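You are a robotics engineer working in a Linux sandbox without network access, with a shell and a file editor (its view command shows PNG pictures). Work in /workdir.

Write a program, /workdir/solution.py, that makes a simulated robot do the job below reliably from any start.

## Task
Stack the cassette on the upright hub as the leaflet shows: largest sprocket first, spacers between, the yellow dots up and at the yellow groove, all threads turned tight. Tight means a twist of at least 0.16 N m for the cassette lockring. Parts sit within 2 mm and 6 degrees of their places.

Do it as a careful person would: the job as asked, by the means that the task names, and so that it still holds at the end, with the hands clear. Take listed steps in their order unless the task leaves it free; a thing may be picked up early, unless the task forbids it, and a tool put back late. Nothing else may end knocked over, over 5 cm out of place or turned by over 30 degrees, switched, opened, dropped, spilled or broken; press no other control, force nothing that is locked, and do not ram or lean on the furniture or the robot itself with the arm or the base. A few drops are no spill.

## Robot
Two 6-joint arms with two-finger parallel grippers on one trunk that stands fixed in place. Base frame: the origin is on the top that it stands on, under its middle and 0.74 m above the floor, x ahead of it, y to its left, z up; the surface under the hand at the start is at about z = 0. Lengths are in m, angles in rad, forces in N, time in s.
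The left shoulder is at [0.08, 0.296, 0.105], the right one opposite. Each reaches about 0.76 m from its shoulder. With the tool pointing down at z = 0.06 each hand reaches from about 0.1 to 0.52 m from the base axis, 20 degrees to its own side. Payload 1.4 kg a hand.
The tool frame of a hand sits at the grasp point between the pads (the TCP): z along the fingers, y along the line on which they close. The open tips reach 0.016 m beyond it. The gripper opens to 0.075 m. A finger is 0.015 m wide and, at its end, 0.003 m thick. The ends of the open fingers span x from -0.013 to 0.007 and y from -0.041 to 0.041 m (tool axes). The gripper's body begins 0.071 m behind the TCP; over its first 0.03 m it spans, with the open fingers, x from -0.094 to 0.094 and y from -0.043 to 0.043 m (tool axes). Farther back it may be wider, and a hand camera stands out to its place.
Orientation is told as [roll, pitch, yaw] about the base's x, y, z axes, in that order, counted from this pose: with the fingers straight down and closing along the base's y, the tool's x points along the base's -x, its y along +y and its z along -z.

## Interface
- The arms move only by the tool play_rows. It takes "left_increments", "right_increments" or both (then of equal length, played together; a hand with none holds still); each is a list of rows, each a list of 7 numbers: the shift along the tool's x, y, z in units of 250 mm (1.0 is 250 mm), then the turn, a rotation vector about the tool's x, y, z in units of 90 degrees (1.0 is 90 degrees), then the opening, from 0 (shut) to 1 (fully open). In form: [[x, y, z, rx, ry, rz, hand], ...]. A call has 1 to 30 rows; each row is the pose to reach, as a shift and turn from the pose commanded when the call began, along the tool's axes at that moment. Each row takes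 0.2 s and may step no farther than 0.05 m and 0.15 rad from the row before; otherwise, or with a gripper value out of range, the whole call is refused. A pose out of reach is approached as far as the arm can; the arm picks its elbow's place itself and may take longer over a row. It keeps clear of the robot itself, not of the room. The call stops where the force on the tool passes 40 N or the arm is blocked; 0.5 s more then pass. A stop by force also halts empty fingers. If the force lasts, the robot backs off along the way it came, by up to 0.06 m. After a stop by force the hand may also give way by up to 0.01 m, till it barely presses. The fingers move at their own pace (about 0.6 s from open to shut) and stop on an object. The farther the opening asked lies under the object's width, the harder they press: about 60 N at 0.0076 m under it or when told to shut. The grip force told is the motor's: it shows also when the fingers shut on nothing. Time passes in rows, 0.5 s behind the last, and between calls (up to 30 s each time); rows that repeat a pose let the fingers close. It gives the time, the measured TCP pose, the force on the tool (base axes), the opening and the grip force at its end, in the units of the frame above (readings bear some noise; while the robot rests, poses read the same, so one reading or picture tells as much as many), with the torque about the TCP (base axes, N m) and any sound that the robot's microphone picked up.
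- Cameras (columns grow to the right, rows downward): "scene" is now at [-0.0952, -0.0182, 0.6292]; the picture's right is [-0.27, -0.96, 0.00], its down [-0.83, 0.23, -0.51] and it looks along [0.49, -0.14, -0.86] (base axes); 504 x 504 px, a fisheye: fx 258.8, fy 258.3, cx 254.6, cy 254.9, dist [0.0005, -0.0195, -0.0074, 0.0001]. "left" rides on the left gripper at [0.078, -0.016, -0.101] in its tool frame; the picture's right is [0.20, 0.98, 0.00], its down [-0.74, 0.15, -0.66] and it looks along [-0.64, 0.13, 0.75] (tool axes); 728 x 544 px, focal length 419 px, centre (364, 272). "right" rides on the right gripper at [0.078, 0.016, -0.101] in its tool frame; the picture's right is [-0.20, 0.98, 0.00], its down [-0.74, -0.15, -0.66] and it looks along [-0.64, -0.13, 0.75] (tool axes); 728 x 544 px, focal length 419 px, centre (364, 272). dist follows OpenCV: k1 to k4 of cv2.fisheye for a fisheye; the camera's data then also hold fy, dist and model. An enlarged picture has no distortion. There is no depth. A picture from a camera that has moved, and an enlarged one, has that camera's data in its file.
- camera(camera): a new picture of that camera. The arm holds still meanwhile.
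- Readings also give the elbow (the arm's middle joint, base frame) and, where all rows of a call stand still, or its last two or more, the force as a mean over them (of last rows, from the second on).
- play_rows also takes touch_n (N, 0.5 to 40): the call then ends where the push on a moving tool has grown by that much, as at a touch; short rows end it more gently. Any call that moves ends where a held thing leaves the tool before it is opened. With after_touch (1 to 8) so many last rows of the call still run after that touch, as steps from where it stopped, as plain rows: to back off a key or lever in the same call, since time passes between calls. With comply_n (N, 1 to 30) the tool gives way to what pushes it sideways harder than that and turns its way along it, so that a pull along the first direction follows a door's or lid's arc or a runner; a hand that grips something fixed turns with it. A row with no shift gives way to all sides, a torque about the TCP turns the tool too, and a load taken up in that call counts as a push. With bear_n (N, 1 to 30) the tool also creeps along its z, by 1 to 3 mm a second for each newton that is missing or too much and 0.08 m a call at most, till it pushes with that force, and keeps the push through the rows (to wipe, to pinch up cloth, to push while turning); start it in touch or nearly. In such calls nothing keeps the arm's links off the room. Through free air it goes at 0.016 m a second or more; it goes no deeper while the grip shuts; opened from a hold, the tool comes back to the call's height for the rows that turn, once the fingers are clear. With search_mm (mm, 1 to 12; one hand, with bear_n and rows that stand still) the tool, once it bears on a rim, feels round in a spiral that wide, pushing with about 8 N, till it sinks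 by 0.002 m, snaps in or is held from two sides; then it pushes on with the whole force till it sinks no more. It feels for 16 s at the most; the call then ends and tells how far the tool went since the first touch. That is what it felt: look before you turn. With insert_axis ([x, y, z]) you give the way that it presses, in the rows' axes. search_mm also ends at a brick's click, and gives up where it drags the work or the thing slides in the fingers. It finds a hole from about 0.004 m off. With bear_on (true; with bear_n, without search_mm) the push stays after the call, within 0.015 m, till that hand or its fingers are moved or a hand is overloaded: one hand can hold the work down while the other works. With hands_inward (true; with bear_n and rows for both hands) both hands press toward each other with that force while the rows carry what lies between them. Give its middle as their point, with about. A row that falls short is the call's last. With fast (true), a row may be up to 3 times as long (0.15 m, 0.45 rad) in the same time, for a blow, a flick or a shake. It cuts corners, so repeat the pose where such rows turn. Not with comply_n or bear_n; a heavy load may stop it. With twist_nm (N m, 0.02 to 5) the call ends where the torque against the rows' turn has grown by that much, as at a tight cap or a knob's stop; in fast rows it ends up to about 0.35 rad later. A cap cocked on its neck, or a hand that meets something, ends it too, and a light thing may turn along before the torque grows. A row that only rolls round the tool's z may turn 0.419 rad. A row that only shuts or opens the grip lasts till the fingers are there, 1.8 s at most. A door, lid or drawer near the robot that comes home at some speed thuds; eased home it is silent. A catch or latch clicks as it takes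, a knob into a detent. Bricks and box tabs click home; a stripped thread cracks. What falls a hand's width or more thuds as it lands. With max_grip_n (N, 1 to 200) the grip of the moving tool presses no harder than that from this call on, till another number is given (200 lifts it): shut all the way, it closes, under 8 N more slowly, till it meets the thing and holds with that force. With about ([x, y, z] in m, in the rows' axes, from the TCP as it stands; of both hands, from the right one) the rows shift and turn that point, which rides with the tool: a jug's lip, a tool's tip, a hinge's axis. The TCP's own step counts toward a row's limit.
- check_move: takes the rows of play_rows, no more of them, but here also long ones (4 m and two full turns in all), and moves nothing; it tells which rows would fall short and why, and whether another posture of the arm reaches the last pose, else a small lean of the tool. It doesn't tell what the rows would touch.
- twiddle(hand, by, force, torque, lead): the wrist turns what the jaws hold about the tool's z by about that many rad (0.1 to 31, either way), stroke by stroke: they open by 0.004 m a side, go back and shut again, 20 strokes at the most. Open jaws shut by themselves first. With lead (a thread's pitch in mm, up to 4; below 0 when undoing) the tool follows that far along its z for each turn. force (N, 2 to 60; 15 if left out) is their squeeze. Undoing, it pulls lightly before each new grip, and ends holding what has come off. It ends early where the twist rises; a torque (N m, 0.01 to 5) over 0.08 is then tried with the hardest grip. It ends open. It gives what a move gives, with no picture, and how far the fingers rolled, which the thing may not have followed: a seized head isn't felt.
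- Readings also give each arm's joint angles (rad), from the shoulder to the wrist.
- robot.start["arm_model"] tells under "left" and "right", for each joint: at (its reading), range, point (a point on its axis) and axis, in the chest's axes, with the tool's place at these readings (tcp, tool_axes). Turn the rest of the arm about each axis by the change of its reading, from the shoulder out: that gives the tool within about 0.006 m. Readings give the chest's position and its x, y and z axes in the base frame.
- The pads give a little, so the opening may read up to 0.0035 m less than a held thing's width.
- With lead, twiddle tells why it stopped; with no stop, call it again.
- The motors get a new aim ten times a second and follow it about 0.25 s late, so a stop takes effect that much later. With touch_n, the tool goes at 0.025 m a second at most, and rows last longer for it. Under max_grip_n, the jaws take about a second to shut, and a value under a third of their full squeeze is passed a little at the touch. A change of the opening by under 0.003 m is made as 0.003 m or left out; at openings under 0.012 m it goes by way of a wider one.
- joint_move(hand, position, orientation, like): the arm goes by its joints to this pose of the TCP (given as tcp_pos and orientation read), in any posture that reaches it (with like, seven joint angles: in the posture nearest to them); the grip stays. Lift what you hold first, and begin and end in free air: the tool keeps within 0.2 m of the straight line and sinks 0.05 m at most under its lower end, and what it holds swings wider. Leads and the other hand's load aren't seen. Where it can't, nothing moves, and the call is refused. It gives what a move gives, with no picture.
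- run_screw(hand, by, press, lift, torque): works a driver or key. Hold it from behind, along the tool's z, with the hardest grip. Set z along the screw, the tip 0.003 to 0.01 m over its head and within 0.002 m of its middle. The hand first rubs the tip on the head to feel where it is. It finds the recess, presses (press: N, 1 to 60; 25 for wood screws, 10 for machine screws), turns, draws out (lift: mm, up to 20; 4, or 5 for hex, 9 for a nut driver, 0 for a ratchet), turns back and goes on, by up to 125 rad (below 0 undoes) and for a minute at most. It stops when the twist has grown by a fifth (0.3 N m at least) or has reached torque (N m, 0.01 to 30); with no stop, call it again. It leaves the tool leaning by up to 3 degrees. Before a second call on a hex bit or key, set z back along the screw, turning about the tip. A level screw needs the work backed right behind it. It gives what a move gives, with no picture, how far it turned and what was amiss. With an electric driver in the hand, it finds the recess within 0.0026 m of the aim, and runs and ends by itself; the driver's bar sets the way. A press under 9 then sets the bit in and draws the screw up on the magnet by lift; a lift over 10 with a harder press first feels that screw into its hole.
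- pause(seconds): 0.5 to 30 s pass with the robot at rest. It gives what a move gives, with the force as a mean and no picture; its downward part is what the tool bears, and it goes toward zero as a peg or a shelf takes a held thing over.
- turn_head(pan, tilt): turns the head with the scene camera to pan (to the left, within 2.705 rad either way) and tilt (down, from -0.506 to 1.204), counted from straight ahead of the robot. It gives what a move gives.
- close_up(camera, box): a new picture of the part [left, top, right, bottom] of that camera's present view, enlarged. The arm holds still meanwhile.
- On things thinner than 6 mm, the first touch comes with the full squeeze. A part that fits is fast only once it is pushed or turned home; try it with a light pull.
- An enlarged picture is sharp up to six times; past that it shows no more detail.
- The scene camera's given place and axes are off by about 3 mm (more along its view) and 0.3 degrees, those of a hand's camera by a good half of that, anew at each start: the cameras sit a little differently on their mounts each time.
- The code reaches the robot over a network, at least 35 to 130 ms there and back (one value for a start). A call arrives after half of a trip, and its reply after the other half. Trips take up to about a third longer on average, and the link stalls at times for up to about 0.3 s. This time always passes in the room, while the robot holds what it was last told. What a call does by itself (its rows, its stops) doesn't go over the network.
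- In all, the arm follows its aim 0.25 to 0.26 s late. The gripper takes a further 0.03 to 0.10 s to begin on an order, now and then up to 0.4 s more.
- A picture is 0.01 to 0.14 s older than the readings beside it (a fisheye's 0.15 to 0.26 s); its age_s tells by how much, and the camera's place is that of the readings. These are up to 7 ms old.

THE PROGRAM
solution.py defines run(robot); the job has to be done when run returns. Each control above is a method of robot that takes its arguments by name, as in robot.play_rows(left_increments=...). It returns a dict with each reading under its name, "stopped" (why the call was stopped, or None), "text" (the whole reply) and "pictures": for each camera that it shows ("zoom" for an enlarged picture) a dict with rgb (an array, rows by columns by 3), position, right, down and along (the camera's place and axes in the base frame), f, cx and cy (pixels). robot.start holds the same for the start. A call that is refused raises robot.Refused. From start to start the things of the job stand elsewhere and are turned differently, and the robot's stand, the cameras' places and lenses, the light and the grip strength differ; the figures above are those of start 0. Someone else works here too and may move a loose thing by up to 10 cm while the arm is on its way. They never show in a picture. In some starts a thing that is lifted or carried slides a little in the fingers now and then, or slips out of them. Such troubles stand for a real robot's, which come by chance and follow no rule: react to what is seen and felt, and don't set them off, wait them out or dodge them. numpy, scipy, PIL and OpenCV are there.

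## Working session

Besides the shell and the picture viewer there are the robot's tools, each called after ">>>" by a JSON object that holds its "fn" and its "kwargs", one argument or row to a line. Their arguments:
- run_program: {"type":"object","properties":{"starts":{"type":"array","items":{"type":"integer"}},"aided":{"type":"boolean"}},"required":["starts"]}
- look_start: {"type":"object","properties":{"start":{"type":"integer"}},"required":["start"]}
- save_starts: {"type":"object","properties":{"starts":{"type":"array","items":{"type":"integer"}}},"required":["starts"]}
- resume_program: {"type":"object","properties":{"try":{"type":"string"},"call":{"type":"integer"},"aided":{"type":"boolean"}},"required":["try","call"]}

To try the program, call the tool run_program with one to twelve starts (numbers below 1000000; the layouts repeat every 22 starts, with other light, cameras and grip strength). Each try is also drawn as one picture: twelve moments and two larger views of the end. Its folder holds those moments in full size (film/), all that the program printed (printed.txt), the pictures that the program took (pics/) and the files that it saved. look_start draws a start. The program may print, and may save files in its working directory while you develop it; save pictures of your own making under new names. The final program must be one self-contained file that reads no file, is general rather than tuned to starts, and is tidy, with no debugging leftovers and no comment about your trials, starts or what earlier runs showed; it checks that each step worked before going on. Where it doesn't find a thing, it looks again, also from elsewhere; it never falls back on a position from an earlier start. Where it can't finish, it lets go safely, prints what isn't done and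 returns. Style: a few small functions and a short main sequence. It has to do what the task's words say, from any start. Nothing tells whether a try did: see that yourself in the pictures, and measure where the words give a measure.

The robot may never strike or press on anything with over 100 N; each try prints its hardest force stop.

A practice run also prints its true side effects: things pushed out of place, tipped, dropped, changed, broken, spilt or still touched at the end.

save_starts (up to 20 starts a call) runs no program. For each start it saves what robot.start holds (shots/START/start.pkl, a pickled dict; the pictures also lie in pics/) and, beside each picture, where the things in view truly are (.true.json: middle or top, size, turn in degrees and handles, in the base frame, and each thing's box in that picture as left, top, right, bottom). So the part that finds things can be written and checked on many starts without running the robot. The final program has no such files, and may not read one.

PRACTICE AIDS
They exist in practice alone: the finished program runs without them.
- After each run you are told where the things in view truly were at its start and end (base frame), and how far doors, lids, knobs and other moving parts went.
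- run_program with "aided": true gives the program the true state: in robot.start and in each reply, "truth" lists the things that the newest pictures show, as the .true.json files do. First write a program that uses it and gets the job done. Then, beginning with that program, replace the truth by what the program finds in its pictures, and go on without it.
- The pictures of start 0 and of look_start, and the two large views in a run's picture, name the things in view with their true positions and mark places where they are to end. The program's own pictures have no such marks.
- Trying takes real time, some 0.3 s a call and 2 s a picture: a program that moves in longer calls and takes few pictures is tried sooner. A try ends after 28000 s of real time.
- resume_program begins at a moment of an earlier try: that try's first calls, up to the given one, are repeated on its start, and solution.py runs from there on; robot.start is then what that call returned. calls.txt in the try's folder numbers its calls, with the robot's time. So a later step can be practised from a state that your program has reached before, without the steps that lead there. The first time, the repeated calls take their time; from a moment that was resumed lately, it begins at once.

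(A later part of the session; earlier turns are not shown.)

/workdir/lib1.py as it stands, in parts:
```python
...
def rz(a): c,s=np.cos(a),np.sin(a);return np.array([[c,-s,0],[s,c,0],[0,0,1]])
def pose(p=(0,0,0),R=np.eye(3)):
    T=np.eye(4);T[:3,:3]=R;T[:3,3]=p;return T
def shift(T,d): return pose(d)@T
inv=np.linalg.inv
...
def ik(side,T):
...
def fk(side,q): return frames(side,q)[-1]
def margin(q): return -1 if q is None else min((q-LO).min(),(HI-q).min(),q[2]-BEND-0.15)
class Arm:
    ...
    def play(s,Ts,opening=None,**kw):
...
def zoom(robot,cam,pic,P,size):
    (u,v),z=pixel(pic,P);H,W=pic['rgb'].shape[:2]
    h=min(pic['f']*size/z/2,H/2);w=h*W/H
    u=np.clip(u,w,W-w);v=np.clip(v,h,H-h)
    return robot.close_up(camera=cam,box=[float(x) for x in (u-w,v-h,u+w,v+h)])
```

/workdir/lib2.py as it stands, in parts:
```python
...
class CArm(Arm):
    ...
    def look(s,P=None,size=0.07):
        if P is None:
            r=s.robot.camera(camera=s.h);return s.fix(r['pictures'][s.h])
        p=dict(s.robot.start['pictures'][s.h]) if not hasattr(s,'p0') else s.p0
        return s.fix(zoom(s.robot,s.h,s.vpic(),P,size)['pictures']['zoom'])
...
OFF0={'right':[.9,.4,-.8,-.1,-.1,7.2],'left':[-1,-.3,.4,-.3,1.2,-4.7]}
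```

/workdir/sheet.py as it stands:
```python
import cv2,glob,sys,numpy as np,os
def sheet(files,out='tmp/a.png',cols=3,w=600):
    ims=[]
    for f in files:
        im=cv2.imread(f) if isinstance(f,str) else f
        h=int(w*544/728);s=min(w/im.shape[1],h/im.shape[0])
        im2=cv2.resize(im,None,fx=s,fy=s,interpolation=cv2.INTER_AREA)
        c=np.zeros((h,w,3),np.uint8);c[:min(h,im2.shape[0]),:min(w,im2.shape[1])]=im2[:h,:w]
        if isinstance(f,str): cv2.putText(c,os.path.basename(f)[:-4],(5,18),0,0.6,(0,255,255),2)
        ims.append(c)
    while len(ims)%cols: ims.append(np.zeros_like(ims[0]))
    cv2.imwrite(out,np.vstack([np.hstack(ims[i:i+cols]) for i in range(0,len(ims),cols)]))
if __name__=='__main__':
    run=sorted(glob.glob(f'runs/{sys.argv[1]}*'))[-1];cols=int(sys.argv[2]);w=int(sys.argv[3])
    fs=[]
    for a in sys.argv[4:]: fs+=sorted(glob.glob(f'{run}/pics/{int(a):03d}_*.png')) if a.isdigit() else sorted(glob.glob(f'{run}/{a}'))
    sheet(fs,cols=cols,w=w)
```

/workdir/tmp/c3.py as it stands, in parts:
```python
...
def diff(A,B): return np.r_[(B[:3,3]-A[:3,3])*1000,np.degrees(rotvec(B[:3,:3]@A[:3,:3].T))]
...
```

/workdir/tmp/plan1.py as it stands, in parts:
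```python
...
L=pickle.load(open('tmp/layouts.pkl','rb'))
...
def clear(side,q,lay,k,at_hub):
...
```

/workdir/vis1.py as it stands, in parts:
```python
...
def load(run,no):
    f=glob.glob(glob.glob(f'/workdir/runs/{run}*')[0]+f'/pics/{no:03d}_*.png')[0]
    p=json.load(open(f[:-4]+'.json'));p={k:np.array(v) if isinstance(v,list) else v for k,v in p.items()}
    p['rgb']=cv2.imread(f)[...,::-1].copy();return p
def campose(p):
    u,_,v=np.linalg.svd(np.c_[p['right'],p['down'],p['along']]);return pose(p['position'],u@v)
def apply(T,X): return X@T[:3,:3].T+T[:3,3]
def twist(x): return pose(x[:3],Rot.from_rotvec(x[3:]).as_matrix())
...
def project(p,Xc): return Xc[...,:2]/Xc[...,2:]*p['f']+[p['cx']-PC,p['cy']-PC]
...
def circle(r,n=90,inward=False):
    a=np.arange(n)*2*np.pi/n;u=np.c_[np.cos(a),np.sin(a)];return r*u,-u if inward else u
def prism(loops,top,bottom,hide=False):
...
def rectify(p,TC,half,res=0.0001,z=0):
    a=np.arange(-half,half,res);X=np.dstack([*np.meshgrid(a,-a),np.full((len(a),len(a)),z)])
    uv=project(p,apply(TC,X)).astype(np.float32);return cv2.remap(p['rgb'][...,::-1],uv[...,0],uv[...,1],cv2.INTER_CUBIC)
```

View /workdir/tmp/a.png

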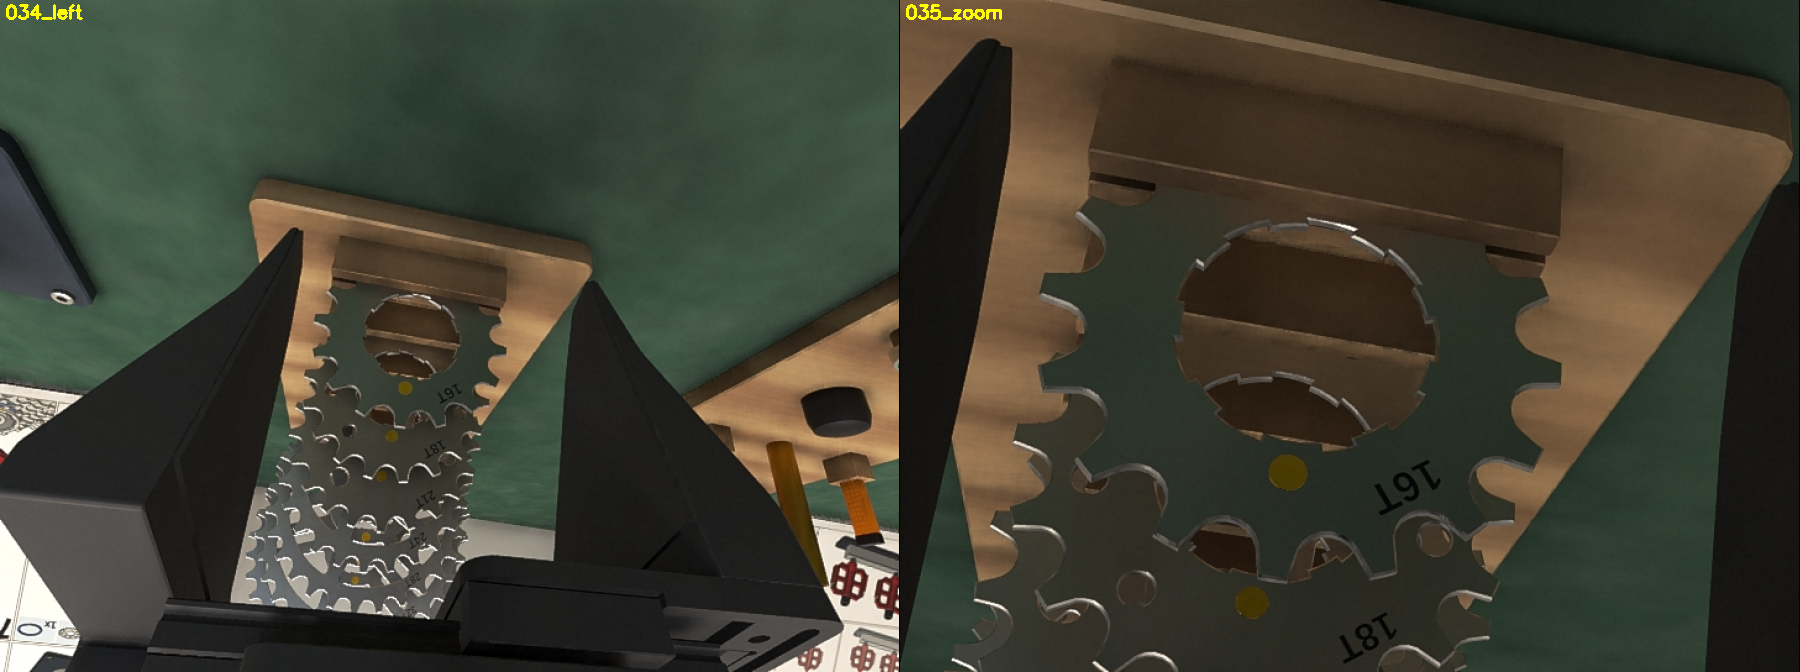

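```bash
cd /workdir && python - <<'E'
import json
for t in json.load(open('/workdir/shots/0/pics/000_scene.true.json'))['things']: print({k:v for k,v in t.items() if k!='box'})
E
cat > lib3.py <<'E'
from lib2 import *
Z=np.array([0,0,1.])
TEETH=[36,32,28,24,21,18,16,14,12,11]
NAMES=dict(zip(TEETH,['thirty six','thirty two','twenty eight','twenty four','twenty one','eighteen','sixteen','fourteen','twelve','eleven']))
def tip(n): return 0.0127/2/np.sin(np.pi/n)+0.0019
GAUGE={'right':twist(np.r_[-.0002,-.0031,-.002,np.radians([-.13,-.12,-1.22])]),'left':twist(np.r_[-.0003,.0003,-.0006,np.radians([.03,-.03,.92])])}
class GArm(CArm):
    def toread(s,T): return fk(s.side,ik(s.side,inv(GAUGE[s.h])@T)-s.off)
    def totrue(s,T): return GAUGE[s.h]@fk(s.side,ik(s.side,T)+s.off)
    def log(s,msg=''): print(msg,'t',round(s.r['time'],1),'P',(s.P[:3,3]*1000).round(1),'lag',diff(s.aim,s.P),'F',s.F,'w',s.width,s.r[s.h+'_gripper_force'],s.r.get('sound',''))
def arms(robot,offs=OFF0):
    out=[]
    for h in ('left','right'):
        a=GArm(robot,h,offs[h]);p=robot.camera(camera=h)['pictures'][h];a.mount=inv(a.T)@campose(p);a.f=p['f'];out.append(a)
    return out
def truth(r,n):
    return [t for t in r['truth'] if t['name'].startswith(NAMES[n])][0]
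def rackpose(t):
    a=np.radians(t['yaw']-90);n=np.array([np.cos(a),np.sin(a),0])
    return pose(t['centre'],np.c_[Z,np.cross(-n,Z),-n])
def pinch(n,phi,flip,beta=0,depth=0.014):
    u=np.array([np.cos(phi),np.sin(phi),0]);y=flip*Z;g=np.array([np.cos(phi+beta),np.sin(phi+beta),0])
    return pose(g*(tip(n)-depth)+u*0.016,np.c_[np.cross(y,-u),y,-u])
def scene(robot,P,size):
    if not hasattr(robot,'_sp'): robot._sp=robot.camera(camera='scene')['pictures']['scene']
    return zoom(robot,'scene',robot._sp,P,size)['pictures']['zoom']
E
python - <<'E'
import sys; sys.path.insert(0,'/workdir');sys.path.insert(0,'/workdir/tmp')
from lib3 import *
import plan1
hl=apply(GAUGE['left'],np.array([.3086,.0602,.1615]));hr=apply(GAUGE['right'],np.array([.3118,.0734,.1639]));print(hl,hr)
th=json.load(open('/workdir/shots/0/pics/000_scene.true.json'))['things']
P=rackpose(truth({'truth':th},16));H=pose([*hl[:2],0.165],rz(np.pi))
for flip in (1,-1):
  for phi in range(-60,61,10):
    G=pinch(16,np.radians(phi),flip)
    print(flip,phi,[round(margin(ik(1,T)),2) for T in (P@G,shift(P@G,[0,0,.03]),H@G,shift(H@G,[0,0,-.035]))],plan1.clear(1,ik(1,H@G),plan1.L[0],6,1) if ik(1,H@G) is not None else None)
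E
```

```text
{'name': 'thirty six tooth sprocket', 'centre': [0.486, 0.287, 0.086], 'size': [0.149, 0.149, 0.002], 'yaw': 95.0, 'tilt': 89, 'foot_top_z': [0.012, 0.161]}
{'name': 'thirty two tooth sprocket', 'centre': [0.448, 0.283, 0.078], 'size': [0.133, 0.133, 0.002], 'yaw': 95.0, 'tilt': 89, 'foot_top_z': [0.012, 0.145]}
{'name': 'sprocket spacer', 'centre': [0.42, -0.158, 0.027], 'size': [0.041, 0.04, 0.002], 'yaw': -95.0, 'tilt': 0, 'foot_top_z': [0.026, 0.028]}
{'name': 'twenty eight tooth sprocket', 'centre': [0.41, 0.28, 0.07], 'size': [0.117, 0.117, 0.002], 'yaw': 95.0, 'tilt': 89, 'foot_top_z': [0.012, 0.129]}
{'name': 'sprocket spacer', 'centre': [0.414, -0.229, 0.027], 'size': [0.041, 0.04, 0.002], 'yaw': -95.0, 'tilt': 0, 'foot_top_z': [0.026, 0.028]}
{'name': 'twenty four tooth sprocket', 'centre': [0.372, 0.277, 0.062], 'size': [0.101, 0.101, 0.002], 'yaw': 95.0, 'tilt': 89, 'foot_top_z': [0.012, 0.113]}
{'name': 'sprocket spacer', 'centre': [0.408, -0.301, 0.027], 'size': [0.041, 0.04, 0.002], 'yaw': -95.0, 'tilt': 0, 'foot_top_z': [0.026, 0.028]}
{'name': 'twenty one tooth sprocket', 'centre': [0.333, 0.274, 0.056], 'size': [0.089, 0.088, 0.002], 'yaw': 95.0, 'tilt': 90, 'foot_top_z': [0.012, 0.1]}
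{'name': 'sprocket spacer', 'centre': [0.402, -0.373, 0.027], 'size': [0.041, 0.04, 0.002], 'yaw': -95.0, 'tilt': 0, 'foot_top_z': [0.026, 0.028]}
{'name': 'eighteen tooth sprocket', 'centre': [0.295, 0.27, 0.05], 'size': [0.077, 0.076, 0.002], 'yaw': 95.0, 'tilt': 90, 'foot_top_z': [0.012, 0.088]}
{'name': 'sixteen tooth sprocket', 'centre': [0.257, 0.267, 0.046], 'size': [0.069, 0.068, 0.002], 'yaw': 95.0, 'tilt': 90, 'foot_top_z': [0.012, 0.08]}
{'name': 'fourteen tooth sprocket', 'centre': [0.273, -0.086, 0.025], 'size': [0.061, 0.06, 0.002], 'yaw': -95.0, 'tilt': 0, 'foot_top_z': [0.024, 0.026]}
{'name': 'sprocket spacer', 'centre': [0.341, -0.26, 0.027], 'size': [0.041, 0.04, 0.002], 'yaw': -95.0, 'tilt': 0, 'foot_top_z': [0.026, 0.028]}
{'name': 'twelve tooth sprocket', 'centre': [0.266, -0.175, 0.025], 'size': [0.053, 0.052, 0.002], 'yaw': -95.0, 'tilt': 0, 'foot_top_z': [0.024, 0.026]}
{'name': 'sprocket spacer', 'centre': [0.335, -0.331, 0.027], 'size': [0.041, 0.04, 0.002], 'yaw': -95.0, 'tilt': 0, 'foot_top_z': [0.026, 0.028]}
{'name': 'eleven tooth sprocket', 'centre': [0.259, -0.26, 0.026], 'size': [0.049, 0.049, 0.003], 'yaw': -95.0, 'tilt': 0, 'foot_top_z': [0.024, 0.027]}
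[0.3072 0.0654 0.1611] [0.3128 0.064  0.1624]
1 -60 [np.float64(-0.64), np.float64(-0.64), np.float64(-0.05), np.float64(-0.15)] (np.float64(0.01918172573279764), 'stack')
1 -50 [np.float64(-0.47), np.float64(-0.47), np.float64(-0.05), np.float64(-0.14)] (np.float64(0.01903226922892124), 'stack')
1 -40 [np.float64(-0.29), np.float64(-0.29), np.float64(-0.01), np.float64(-0.09)] (np.float64(0.01883969048147552), 'stack')
1 -30 [np.float64(-0.11), np.float64(-0.11), np.float64(0.07), np.float64(0.01)] (np.float64(0.01861536712730647), 'stack')
1 -20 [np.float64(0.08), np.float64(0.08), np.float64(0.18), np.float64(0.07)] (np.float64(0.018372341539357122), 'stack')
1 -10 [np.float64(0.27), np.float64(0.18), np.float64(0.3), np.float64(0.12)] (np.float64(0.018124329793213517), 'stack')
1 0 [np.float64(0.34), np.float64(0.22), np.float64(0.12), np.float64(0.12)] (np.float64(0.017884610295595543), 'stack')
1 10 [np.float64(0.37), np.float64(0.24), np.float64(-2.46), np.float64(-2.56)] (np.float64(0.017664885412644514), 'stack')
1 20 [np.float64(0.37), np.float64(0.25), np.float64(-2.37), np.float64(-2.46)] (np.float64(0.017474242950068435), 'stack')
1 30 [np.float64(0.36), np.float64(0.23), np.float64(-2.26), np.float64(-2.35)] (np.float64(0.01731836570314512), 'stack')
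1 40 [np.float64(0.33), np.float64(0.2), np.float64(-2.14), np.float64(-2.22)] (np.float64(0.017199133765154077), 'stack')
1 50 [np.float64(0.29), np.float64(0.16), np.float64(-1.97), np.float64(-2.06)] (np.float64(0.017114726534766), 'stack')
1 60 [np.float64(0.23), np.float64(0.11), -1, -1] None
-1 -60 [np.float64(-0.04), np.float64(-0.13), np.float64(0.1), np.float64(0.05)] (np.float64(0.019312477910318884), 'stack')
-1 -50 [np.float64(0.06), np.float64(-0.05), np.float64(0.01), np.float64(-0.06)] (np.float64(0.01925373191021834), 'stack')
-1 -40 [np.float64(0.14), np.float64(0.03), np.float64(-0.04), np.float64(-0.13)] (np.float64(0.019138659530807546), 'stack')
-1 -30 [np.float64(0.22), np.float64(0.1), np.float64(-0.05), np.float64(-0.15)] (np.float64(0.018974133261240034), 'stack')
-1 -20 [np.float64(0.28), np.float64(0.16), np.float64(-0.03), np.float64(-0.12)] (np.float64(0.018769932481207022), 'stack')
-1 -10 [np.float64(0.33), np.float64(0.21), np.float64(0.03), np.float64(-0.04)] (np.float64(0.01853807218535211), 'stack')
-1 0 [np.float64(0.37), np.float64(0.25), np.float64(0.13), np.float64(0.06)] (np.float64(0.01829192867087249), 'stack')
-1 10 [np.float64(0.38), np.float64(0.26), np.float64(-2.65), np.float64(-2.78)] (np.float64(0.018045201505690223), 'stack')
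-1 20 [np.float64(0.37), np.float64(0.25), np.float64(-2.58), np.float64(-2.7)] (np.float64(0.01781078146984668), 'stack')
-1 30 [np.float64(0.33), np.float64(0.21), np.float64(-2.5), np.float64(-2.61)] (np.float64(0.017599629225617093), 'stack')
-1 40 [np.float64(0.18), np.float64(0.13), np.float64(-2.41), np.float64(-2.51)] (np.float64(0.017419800441920014), 'stack')
-1 50 [np.float64(-0.07), np.float64(-0.07), np.float64(-2.31), np.float64(-2.4)] (np.float64(0.017275767745577625), 'stack')
-1 60 [np.float64(-0.33), np.float64(-0.33), np.float64(-2.19), np.float64(-2.28)] (np.float64(0.01716817596332782), 'stack')
```

```bash
cd /workdir && cat > solution.py <<'E'
import sys; sys.path.insert(0,'/workdir')
from lib3 import *
def run(robot):
    L,R=arms(robot);out={}
    P=rackpose(truth(robot.start,16));G=pinch(16,0,-1);hub=np.array([0.3072,0.0654,0.1622]);H=pose(hub,rz(np.pi))
    L.sw(shift(P@G,[-0.02,0,0.07]),opening=0.3);L.to(shift(P@G,[0,0,0.03]));L.st(shift(P@G,[0,0,0.03]));L.log('above')
    L.look()
    L.to(P@G,step=0.01);L.st(P@G);L.log('at')
    L.look()
    L.play([L.cmd]*3,opening=0);L.log('shut')
    L.look()
    L.to(shift(L.aim,[0,0,0.03]),step=0.01);L.log('lift');print(L.r['text'])
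    L.look()
    L.to(shift(L.aim,[-0.01,0,0.05]));
    L.sw(shift(H@G,[0,0,0.06]));L.to(shift(H@G,[0,0,0.008]),step=0.01);L.st(shift(H@G,[0,0,0.008]));L.log('over')
    out['own']=L.look();out['ownz']=L.look(hub,0.09);out['scene']=scene(robot,hub,0.17)
    T=pose(hub+[0,0,0.066]+rz(1.4)@[-0.03,0,0],rz(1.4)@ry(-0.8)@R0)
    R.sw(pose([0.3,-0.2,0.2],ry(-0.5)@R0));R.sw(T);R.to(T)
    out['other']=R.look();out['otherz']=R.look(hub,0.08)
    out['P']=L.P
    pickle.dump(out,open('out.pkl','wb'))
E
```

```text
(no output)
```

>>> {"fn": "run_program", "kwargs": {
  "starts": [0],
  "aided": true
}}

```text
start 0: the program ran to its end; ended at 40 s after 41 calls; force stops 0; side effects: cs cog is still touched; picture: runs/011_start0/film.png
truly, at the start (base frame, m): thirty six tooth sprocket middle [0.486, 0.287, 0.086], turned 95.0 degrees; thirty two tooth sprocket middle [0.448, 0.283, 0.078], turned 95.0 degrees; sprocket spacer middle [0.42, -0.158, 0.027], turned -95.0 degrees; twenty eight tooth sprocket middle [0.41, 0.28, 0.07], turned 95.0 degrees; sprocket spacer middle [0.414, -0.229, 0.027], turned -95.0 degrees; twenty four tooth sprocket middle [0.372, 0.277, 0.062], turned 95.0 degrees; sprocket spacer middle [0.408, -0.301, 0.027], turned -95.0 degrees; twenty one tooth sprocket middle [0.333, 0.274, 0.056], turned 95.0 degrees; sprocket spacer middle [0.402, -0.373, 0.027], turned -95.0 degrees; eighteen tooth sprocket middle [0.295, 0.27, 0.05], turned 95.0 degrees; sixteen tooth sprocket middle [0.257, 0.267, 0.046], turned 95.0 degrees; fourteen tooth sprocket middle [0.273, -0.086, 0.025], turned -95.0 degrees; sprocket spacer middle [0.341, -0.26, 0.027], turned -95.0 degrees; twelve tooth sprocket middle [0.266, -0.175,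 0.025], turned -95.0 degrees; sprocket spacer middle [0.335, -0.331, 0.027], turned -95.0 degrees; eleven tooth sprocket middle [0.259, -0.26, 0.026], turned -95.0 degrees
truly, at the end (base frame, m): thirty six tooth sprocket middle [0.486, 0.287, 0.086], turned 95.0 degrees; thirty two tooth sprocket middle [0.448, 0.283, 0.078], turned 95.0 degrees; twenty eight tooth sprocket middle [0.41, 0.28, 0.07], turned 95.0 degrees; twenty four tooth sprocket middle [0.372, 0.277, 0.062], turned 95.0 degrees; twenty one tooth sprocket middle [0.333, 0.272, 0.057], turned 95.0 degrees; eighteen tooth sprocket middle [0.295, 0.27, 0.051], turned 95.0 degrees; sixteen tooth sprocket middle [0.31, 0.062, 0.172], turned -91.0 degrees; fourteen tooth sprocket middle [0.273, -0.086, 0.025], turned -95.0 degrees; twelve tooth sprocket middle [0.266, -0.175, 0.025], turned -95.0 degrees; eleven tooth sprocket middle [0.259, -0.26, 0.026], turned -95.0 degrees; cassette lockring middle [0.252, -0.345, 0.025], turned -95.0 degrees; sprocket board middle [0.371, 0.277, 0.014], turned -85.0 degrees; spacer board middle [0.334, -0.223, 0.015], turned -95.0 degrees; cassette leaflet middle [0.617, -0.059, 0.133], turned -86.0 degrees; amber reflector middle [0.35, 0.473, 0.039], turned -90.0 degrees
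above t 9.3 P [257.4 267.5 113. ] lag [-0.22  0.07  0.18 -0.24 -0.06 -0.05] F [-0.9 -0.2 -0.2] w 0.0226 0.1 
at t 15.1 P [256.7 267.1  82.6] lag [-0.43 -0.38 -0.35  0.05  0.02 -0.22] F [-1.4  0.3 -0.5] w 0.0226 0.1 
shut t 16.7 P [254.3 267.3  82.8] lag [-2.82 -0.18 -0.14 -0.06  0.64 -0.12] F [-0.4  0.1  0. ] w 0.0007 59.3 
lift t 18.3 P [255.6 266.9 110.4] lag [-1.5  -0.61 -2.56 -0.12  0.53 -0.12] F [ 0.9 -0.1 -1. ] w 0.0007 59.1 
time: 18.3
left_tcp_pos: [0.2637, 0.2627, 0.1106]
left_orientation: [-0.021, -0.019, -1.564]
left_wrist_force: [0.9, -0.1, -1.0]
left_ft_torque: [-0.04, -0.02, 0.01]
left_gripper_width: 0.0007
left_gripper_force: 59.1
left_joint angles: [0.36, -0.188, 0.0, 2.049, 1.293, 1.546, -1.204]
left_elbow: [0.032, 0.3103, 0.364]
right_tcp_pos: [0.3974, -0.2968, 0.121]
right_orientation: [0.007, 0.029, 0.014]
right_wrist_force: [0.3, 1.2, 1.0]
right_ft_torque: [-0.03, -0.02, -0.05]
right_gripper_width: 0.0751
right_gripper_force: 0.1
right_joint angles: [0.007, 0.461, 0.0, 1.278, 1.433, 1.564, -0.007]
right_elbow: [0.1968, -0.2989, 0.3419]
left joints allow a turn about the tool's z of: [0.698, -3.491]
chest position: [0.0001, 0.0, 0.105]
chest axes: [[1.0, 0.0, 0.0], [0.0, 1.0, 0.0], [0.0, 0.0, 1.0]]
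head pan, tilt: [-0.274, 1.037]
over t 33.9 P [270.7  64.2 171.3] lag [ 0.17 -0.7  -0.07  0.11 -0.1   0.06] F [-0.2  0.2  0.8] w 0.0007 59.2
```

```bash
cd /workdir && ls runs/011*/pics | grep png | tr '\n' ' '; cat runs/011*/calls.txt | tail -12 | cut -c1-120; python - <<'E'
import glob
from sheet import sheet
fs=sorted(glob.glob('runs/011*/pics/*.png'))
sheet([f for f in fs[5:] if 'scene' not in f][-9:],cols=3,w=660)
E
```

```text
000_left.png 000_right.png 000_scene.png 001_left.png 002_right.png 012_left.png 020_left.png 023_left.png 025_left.png 038_left.png 039_zoom.png 040_scene.png 041_zoom.png 046_right.png 047_zoom.png 30 32.2 s play_rows
31 33.0 s play_rows
32 33.9 s play_rows
33 34.0 s camera
34 34.1 s close_up
35 34.3 s camera
36 34.4 s close_up
37 36.1 s play_rows
38 38.9 s play_rows
39 39.7 s play_rows
40 39.9 s camera
41 40.0 s close_up
```

View /workdir/tmp/a.png

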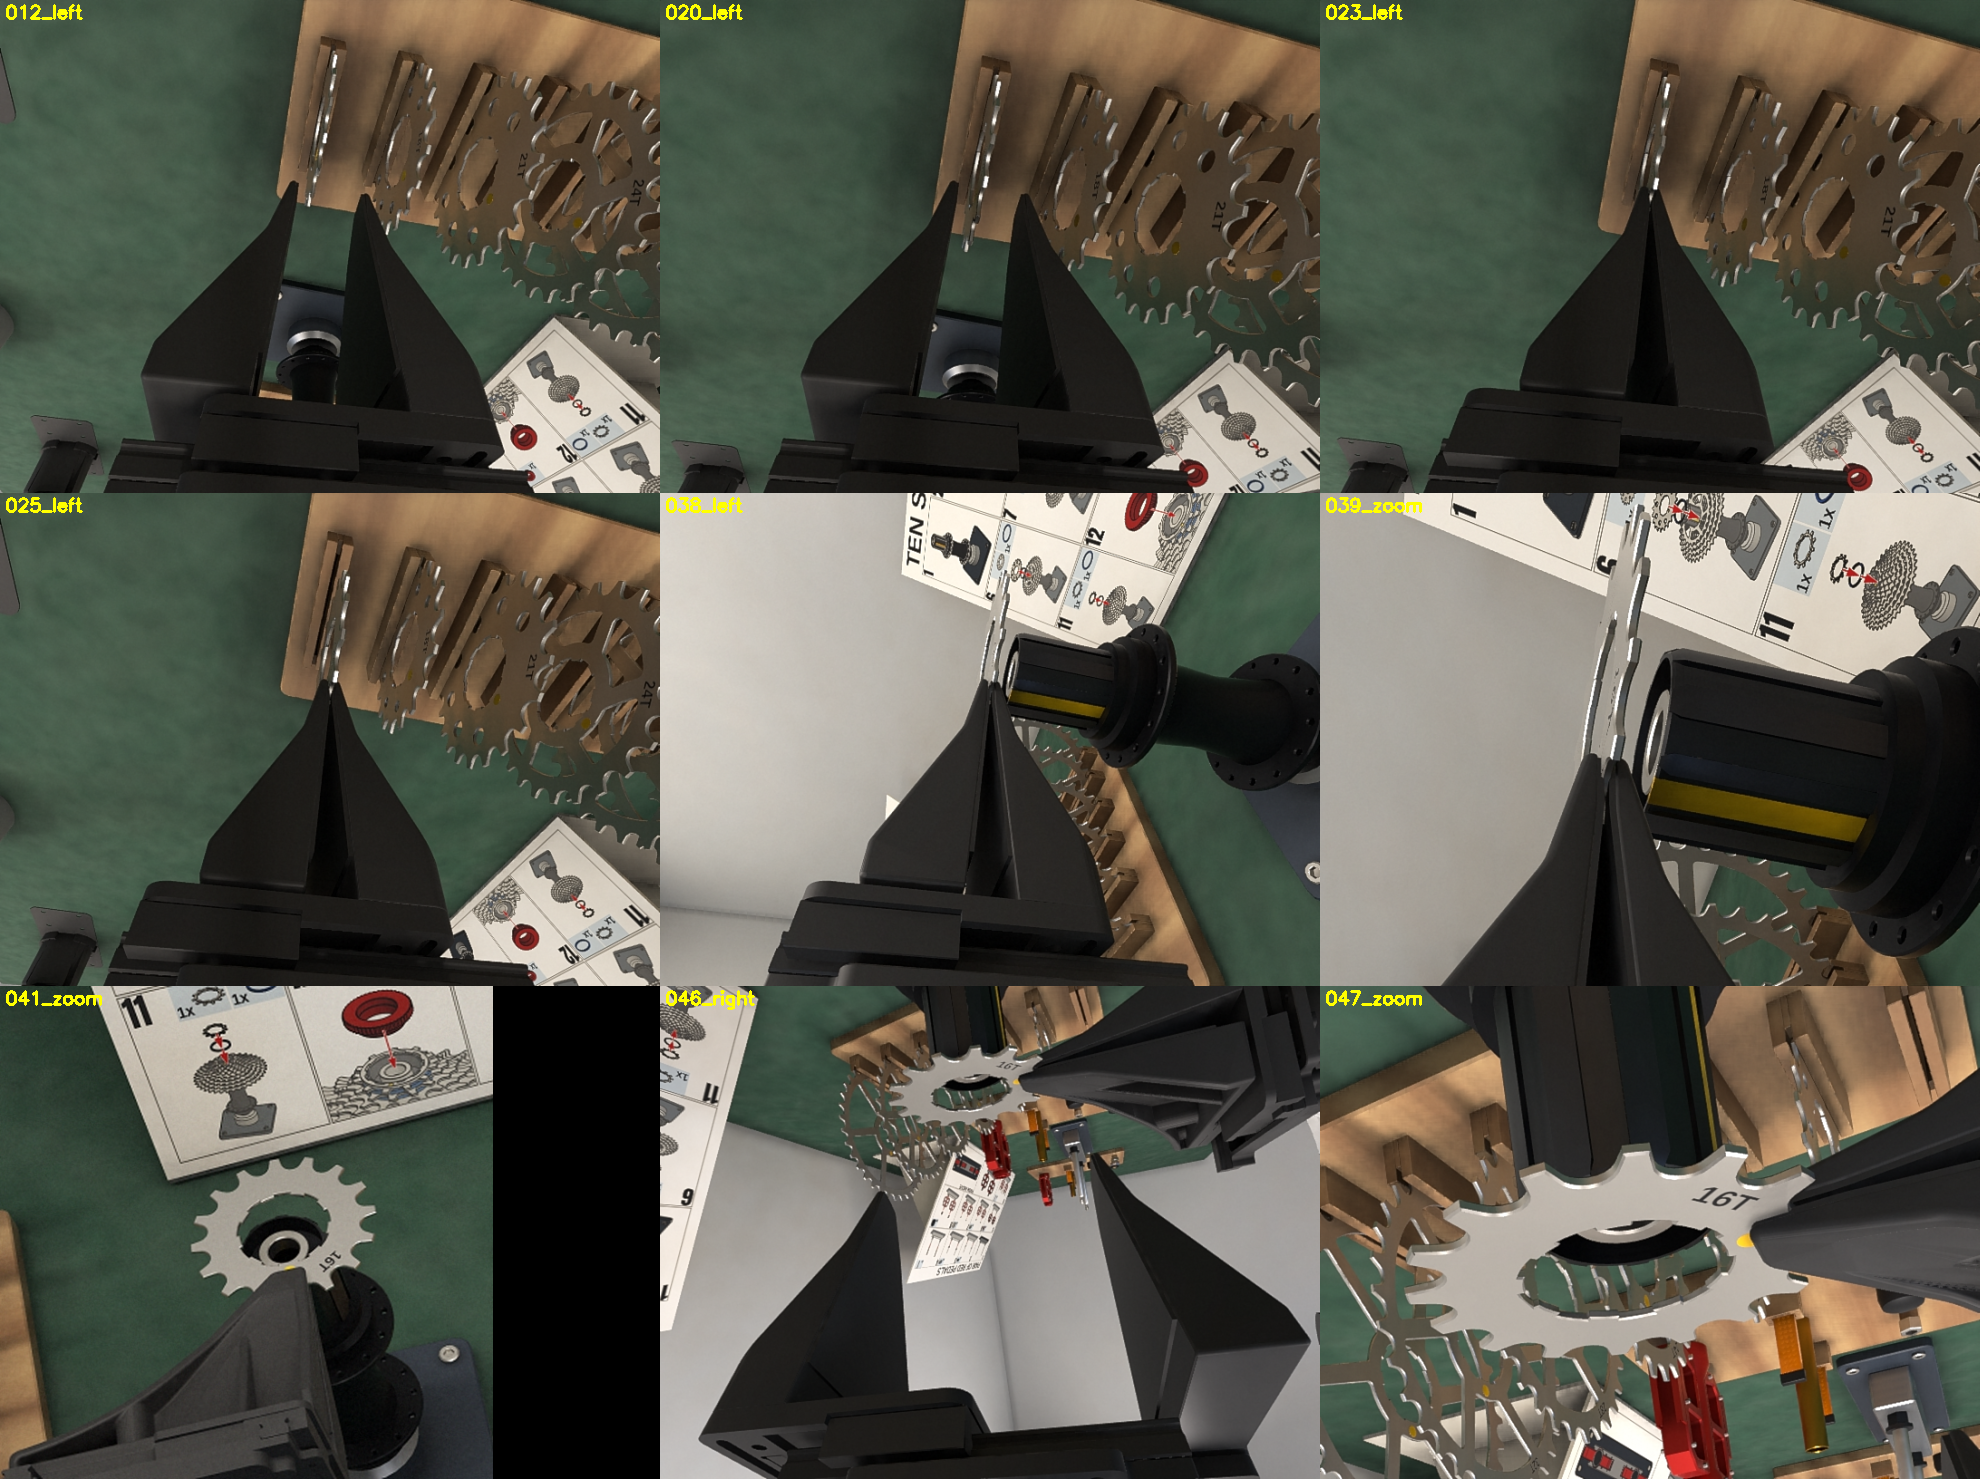

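```bash
cd /workdir && cat > models.py <<'E'
from lib3 import *
def polygon(P,step):
    """samples a closed counter-clockwise polygon away from its corners: points and outward normals"""
    X=[];N=[]
    for a,b in zip(P,np.roll(P,-1,0)):
        l=np.linalg.norm(b-a);k=max(1,int(round(l/step)))
        for t in (np.arange(k)+0.5)/k: X.append(a+(b-a)*t);N.append([(b-a)[1]/l,-(b-a)[0]/l])
    return np.array(X),np.array(N)
def turn2(a): return rz(a)[:2,:2]
def teeth(n,gul=0.00395,top=0.0019,flat=0.0033,arc=62):
    r=0.0127/2/np.sin(np.pi/n);P=[]
    for k in range(n):
        a=np.pi/2+2*np.pi*k/n
        P+=[turn2(a)@[r+top,y] for y in (-flat/2,flat/2)]
        P+=[turn2(a+np.pi/n)@[r-gul*np.cos(b),gul*np.sin(b)] for b in np.radians(np.linspace(-arc,arc,7))]
    return polygon(np.array(P),0.002)
def bore():
    X=[];N=[]
    for k in range(9):
        for a,r in ((-4,.0165),(4,.0165),(16,.0176),(24,.0176)):
            u=turn2(np.radians(40*k+a))@[1,0];X.append(u*r);N.append(-u)
    return np.array(X),np.array(N)
def cog(n,hide=True): return prism([teeth(n),bore()],0.0008,-0.0008,hide)
def overlay(p,TC,P,im,col=(0,0,255),s=1):
    uv=project(p,apply(TC,P))
    for q in uv:
        if abs(q).max()<3000: cv2.circle(im,tuple(int(v) for v in np.round(((q+.5)*s-.5)*8)),8,col,-1,cv2.LINE_AA,3)
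E
cat > tmp/s1.py <<'E'
import sys; sys.path.insert(0,'/workdir')
from models import *
o=pickle.load(open('runs/011_start0/out.pkl','rb'))
T0=o['P']@inv(pinch(16,0,-1));print(T0[:3,3])
ims=[]
for k in ('otherz','scene'):
    p=o[k];C=campose(p);best=[]
    for d in np.random.default_rng(0).normal(size=(25,3))*0.003:
        T,i=fit([(p,C,'any',cog(16))],shift(T0,d),[.01,.01,.01,.03,.03,.05]);best.append((i['inl'],T,i))
    _,T,i=max(best,key=lambda b:b[0]);print(k,T[:3,3]*1000,diff(T0,T),i['inl'],i['rms'],i['sd'])
    im=rectify(p,inv(C)@T,0.04,0.00008,0.0008)
    for P,N in (teeth(16),bore()):
        for x in P: cv2.circle(im,(int((x[0]+.04)/.00008),int((.04-x[1])/.00008)),2,(0,0,255),-1)
    ims.append(im)
cv2.imwrite('tmp/a.png',np.hstack(ims))
E
python tmp/s1.py
```

```text
[0.3071 0.0642 0.1714]
otherz [312.4775  63.1475 173.3469] [ 5.35 -1.01  1.9   0.47 -0.3  -0.64] 0.8 0.43 [0.1017 0.3098 0.1351 0.0707 0.0795 0.0929]
scene [302.6542  62.2629 178.0961] [-4.47 -1.89  6.65  0.05 -0.34  0.19] 0.28 0.47 [2.8053 0.6025 3.2015 0.7269 0.5923 0.3169]
```

View /workdir/tmp/a.png

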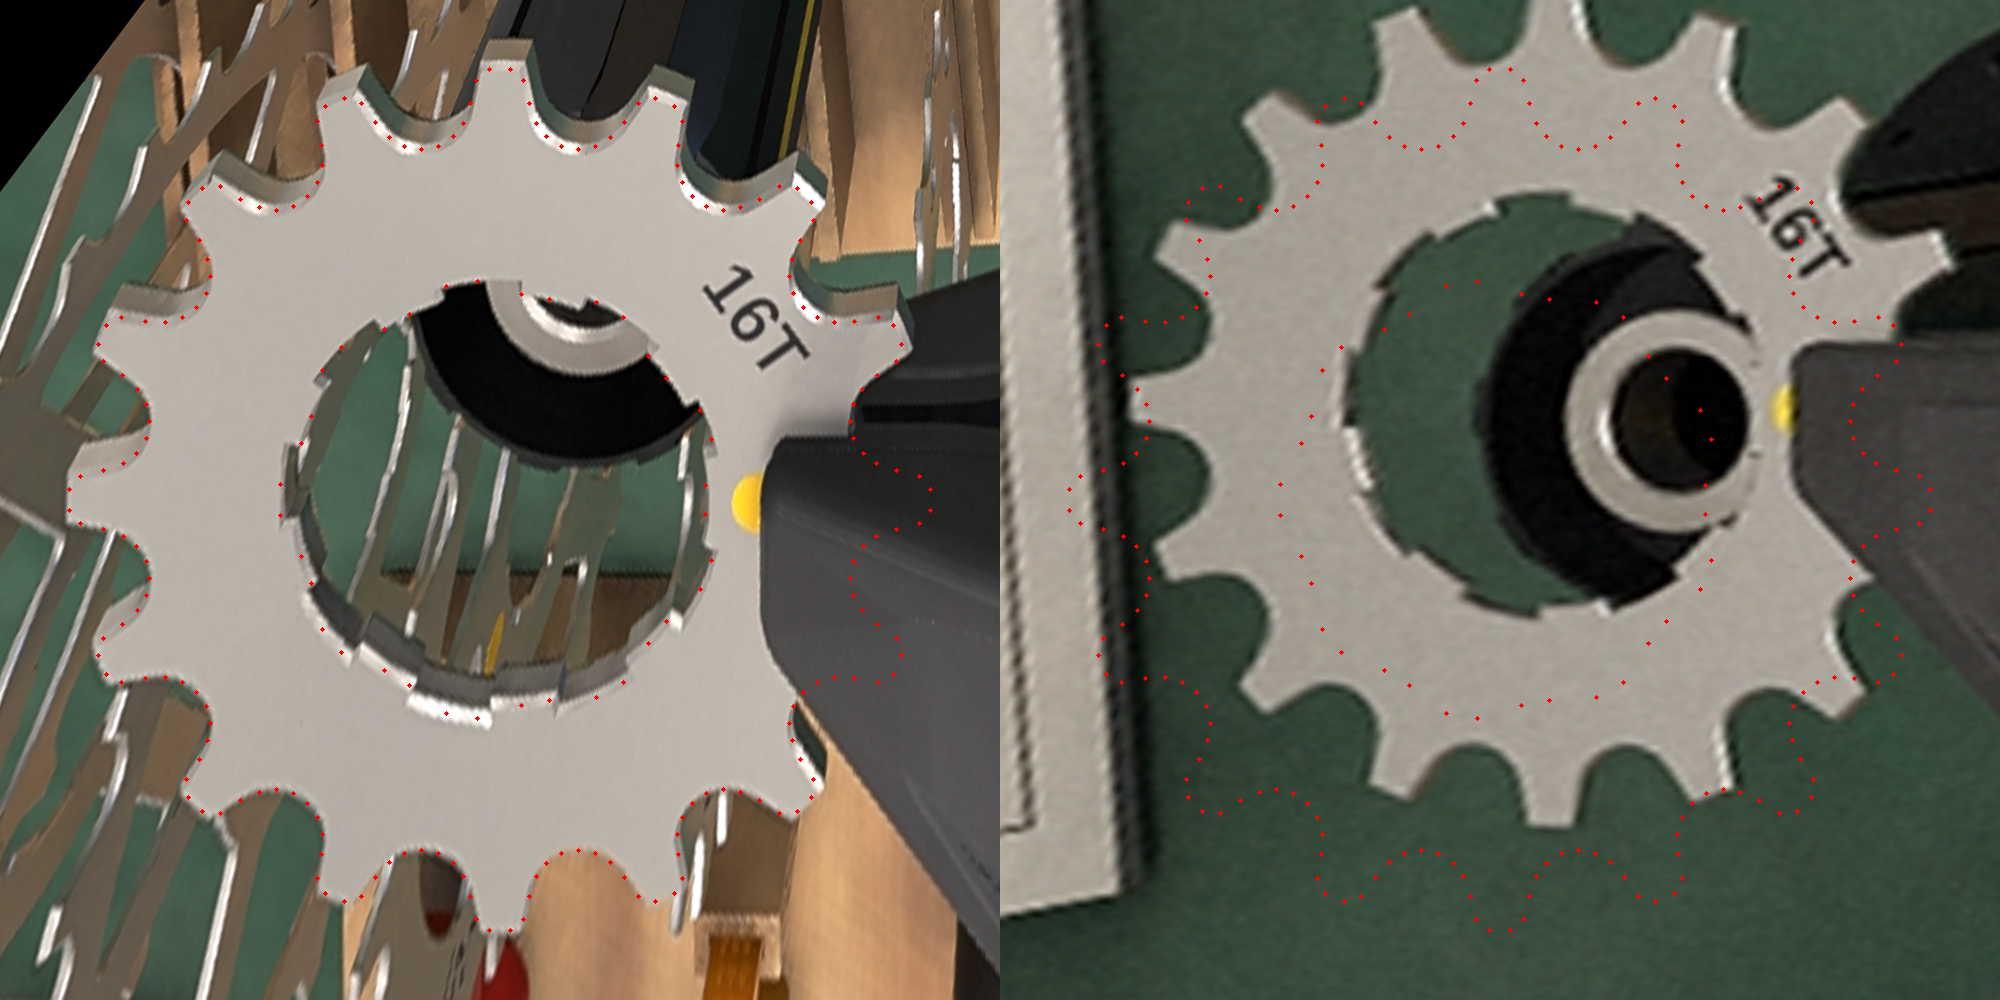

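```bash
cd /workdir && cat > tmp/h4.py <<'E'
import sys; sys.path.insert(0,'/workdir')
from models import *
pics=pickle.load(open('runs/010_start0/hub.pkl','rb'))
ims=[]
for i,c in ((3,[.3086,.0602,.1615]),(9,[.3118,.0734,.1639])):
    p=pics[i];C=campose(p);T0=pose(c,rz(np.pi))
    cap=lambda eye:prism([circle(0.009),circle(0.006,60,True)],0,0)(eye)
    T,info=fit([(p,C,'light',cap)],T0,[.002,.002,.0002,.003,.003,.001],(0.002,0.001,0.0005));print(T[:3,3],info['inl'],info['r'][:90].round(1)[::6],info['r'][90:].round(1)[::5])
    im=rectify(p,inv(C)@T,0.02,0.00004,0.0);im=(255*(im/255)**0.55).astype(np.uint8)
    for r in (6,9,15,16,17):
        for a in np.arange(0,360,10): cv2.circle(im,(int(500+r*25*np.cos(np.radians(a))),int(500+r*25*np.sin(np.radians(a)))),2,(0,0,255),-1)
    ims.append(im)
cv2.imwrite('tmp/a.png',np.hstack(ims))
E
python tmp/h4.py
```

```text
[0.3089 0.06   0.1615] 0.39 [4.  4.  0.4 2.2 4.  2.  2.  2.  2.2 2.  2.  2.6 2.3 4.  3.7] [ 1.   0.1 -1.2  0.5  0.3  0.1  0.  -0.   0.1  0.2  0.   0.8]
[0.3111 0.0732 0.164 ] 0.29 [0.3 0.1 0.5 1.1 2.  0.9 1.  1.5 1.7 1.7 1.9 1.9 1.6 3.1 1.9] [ 1.1  1.2  1.2  2.4  0.1 -0.1 -0.8 -1.  -1.1 -1.   0.1  1.2]
```

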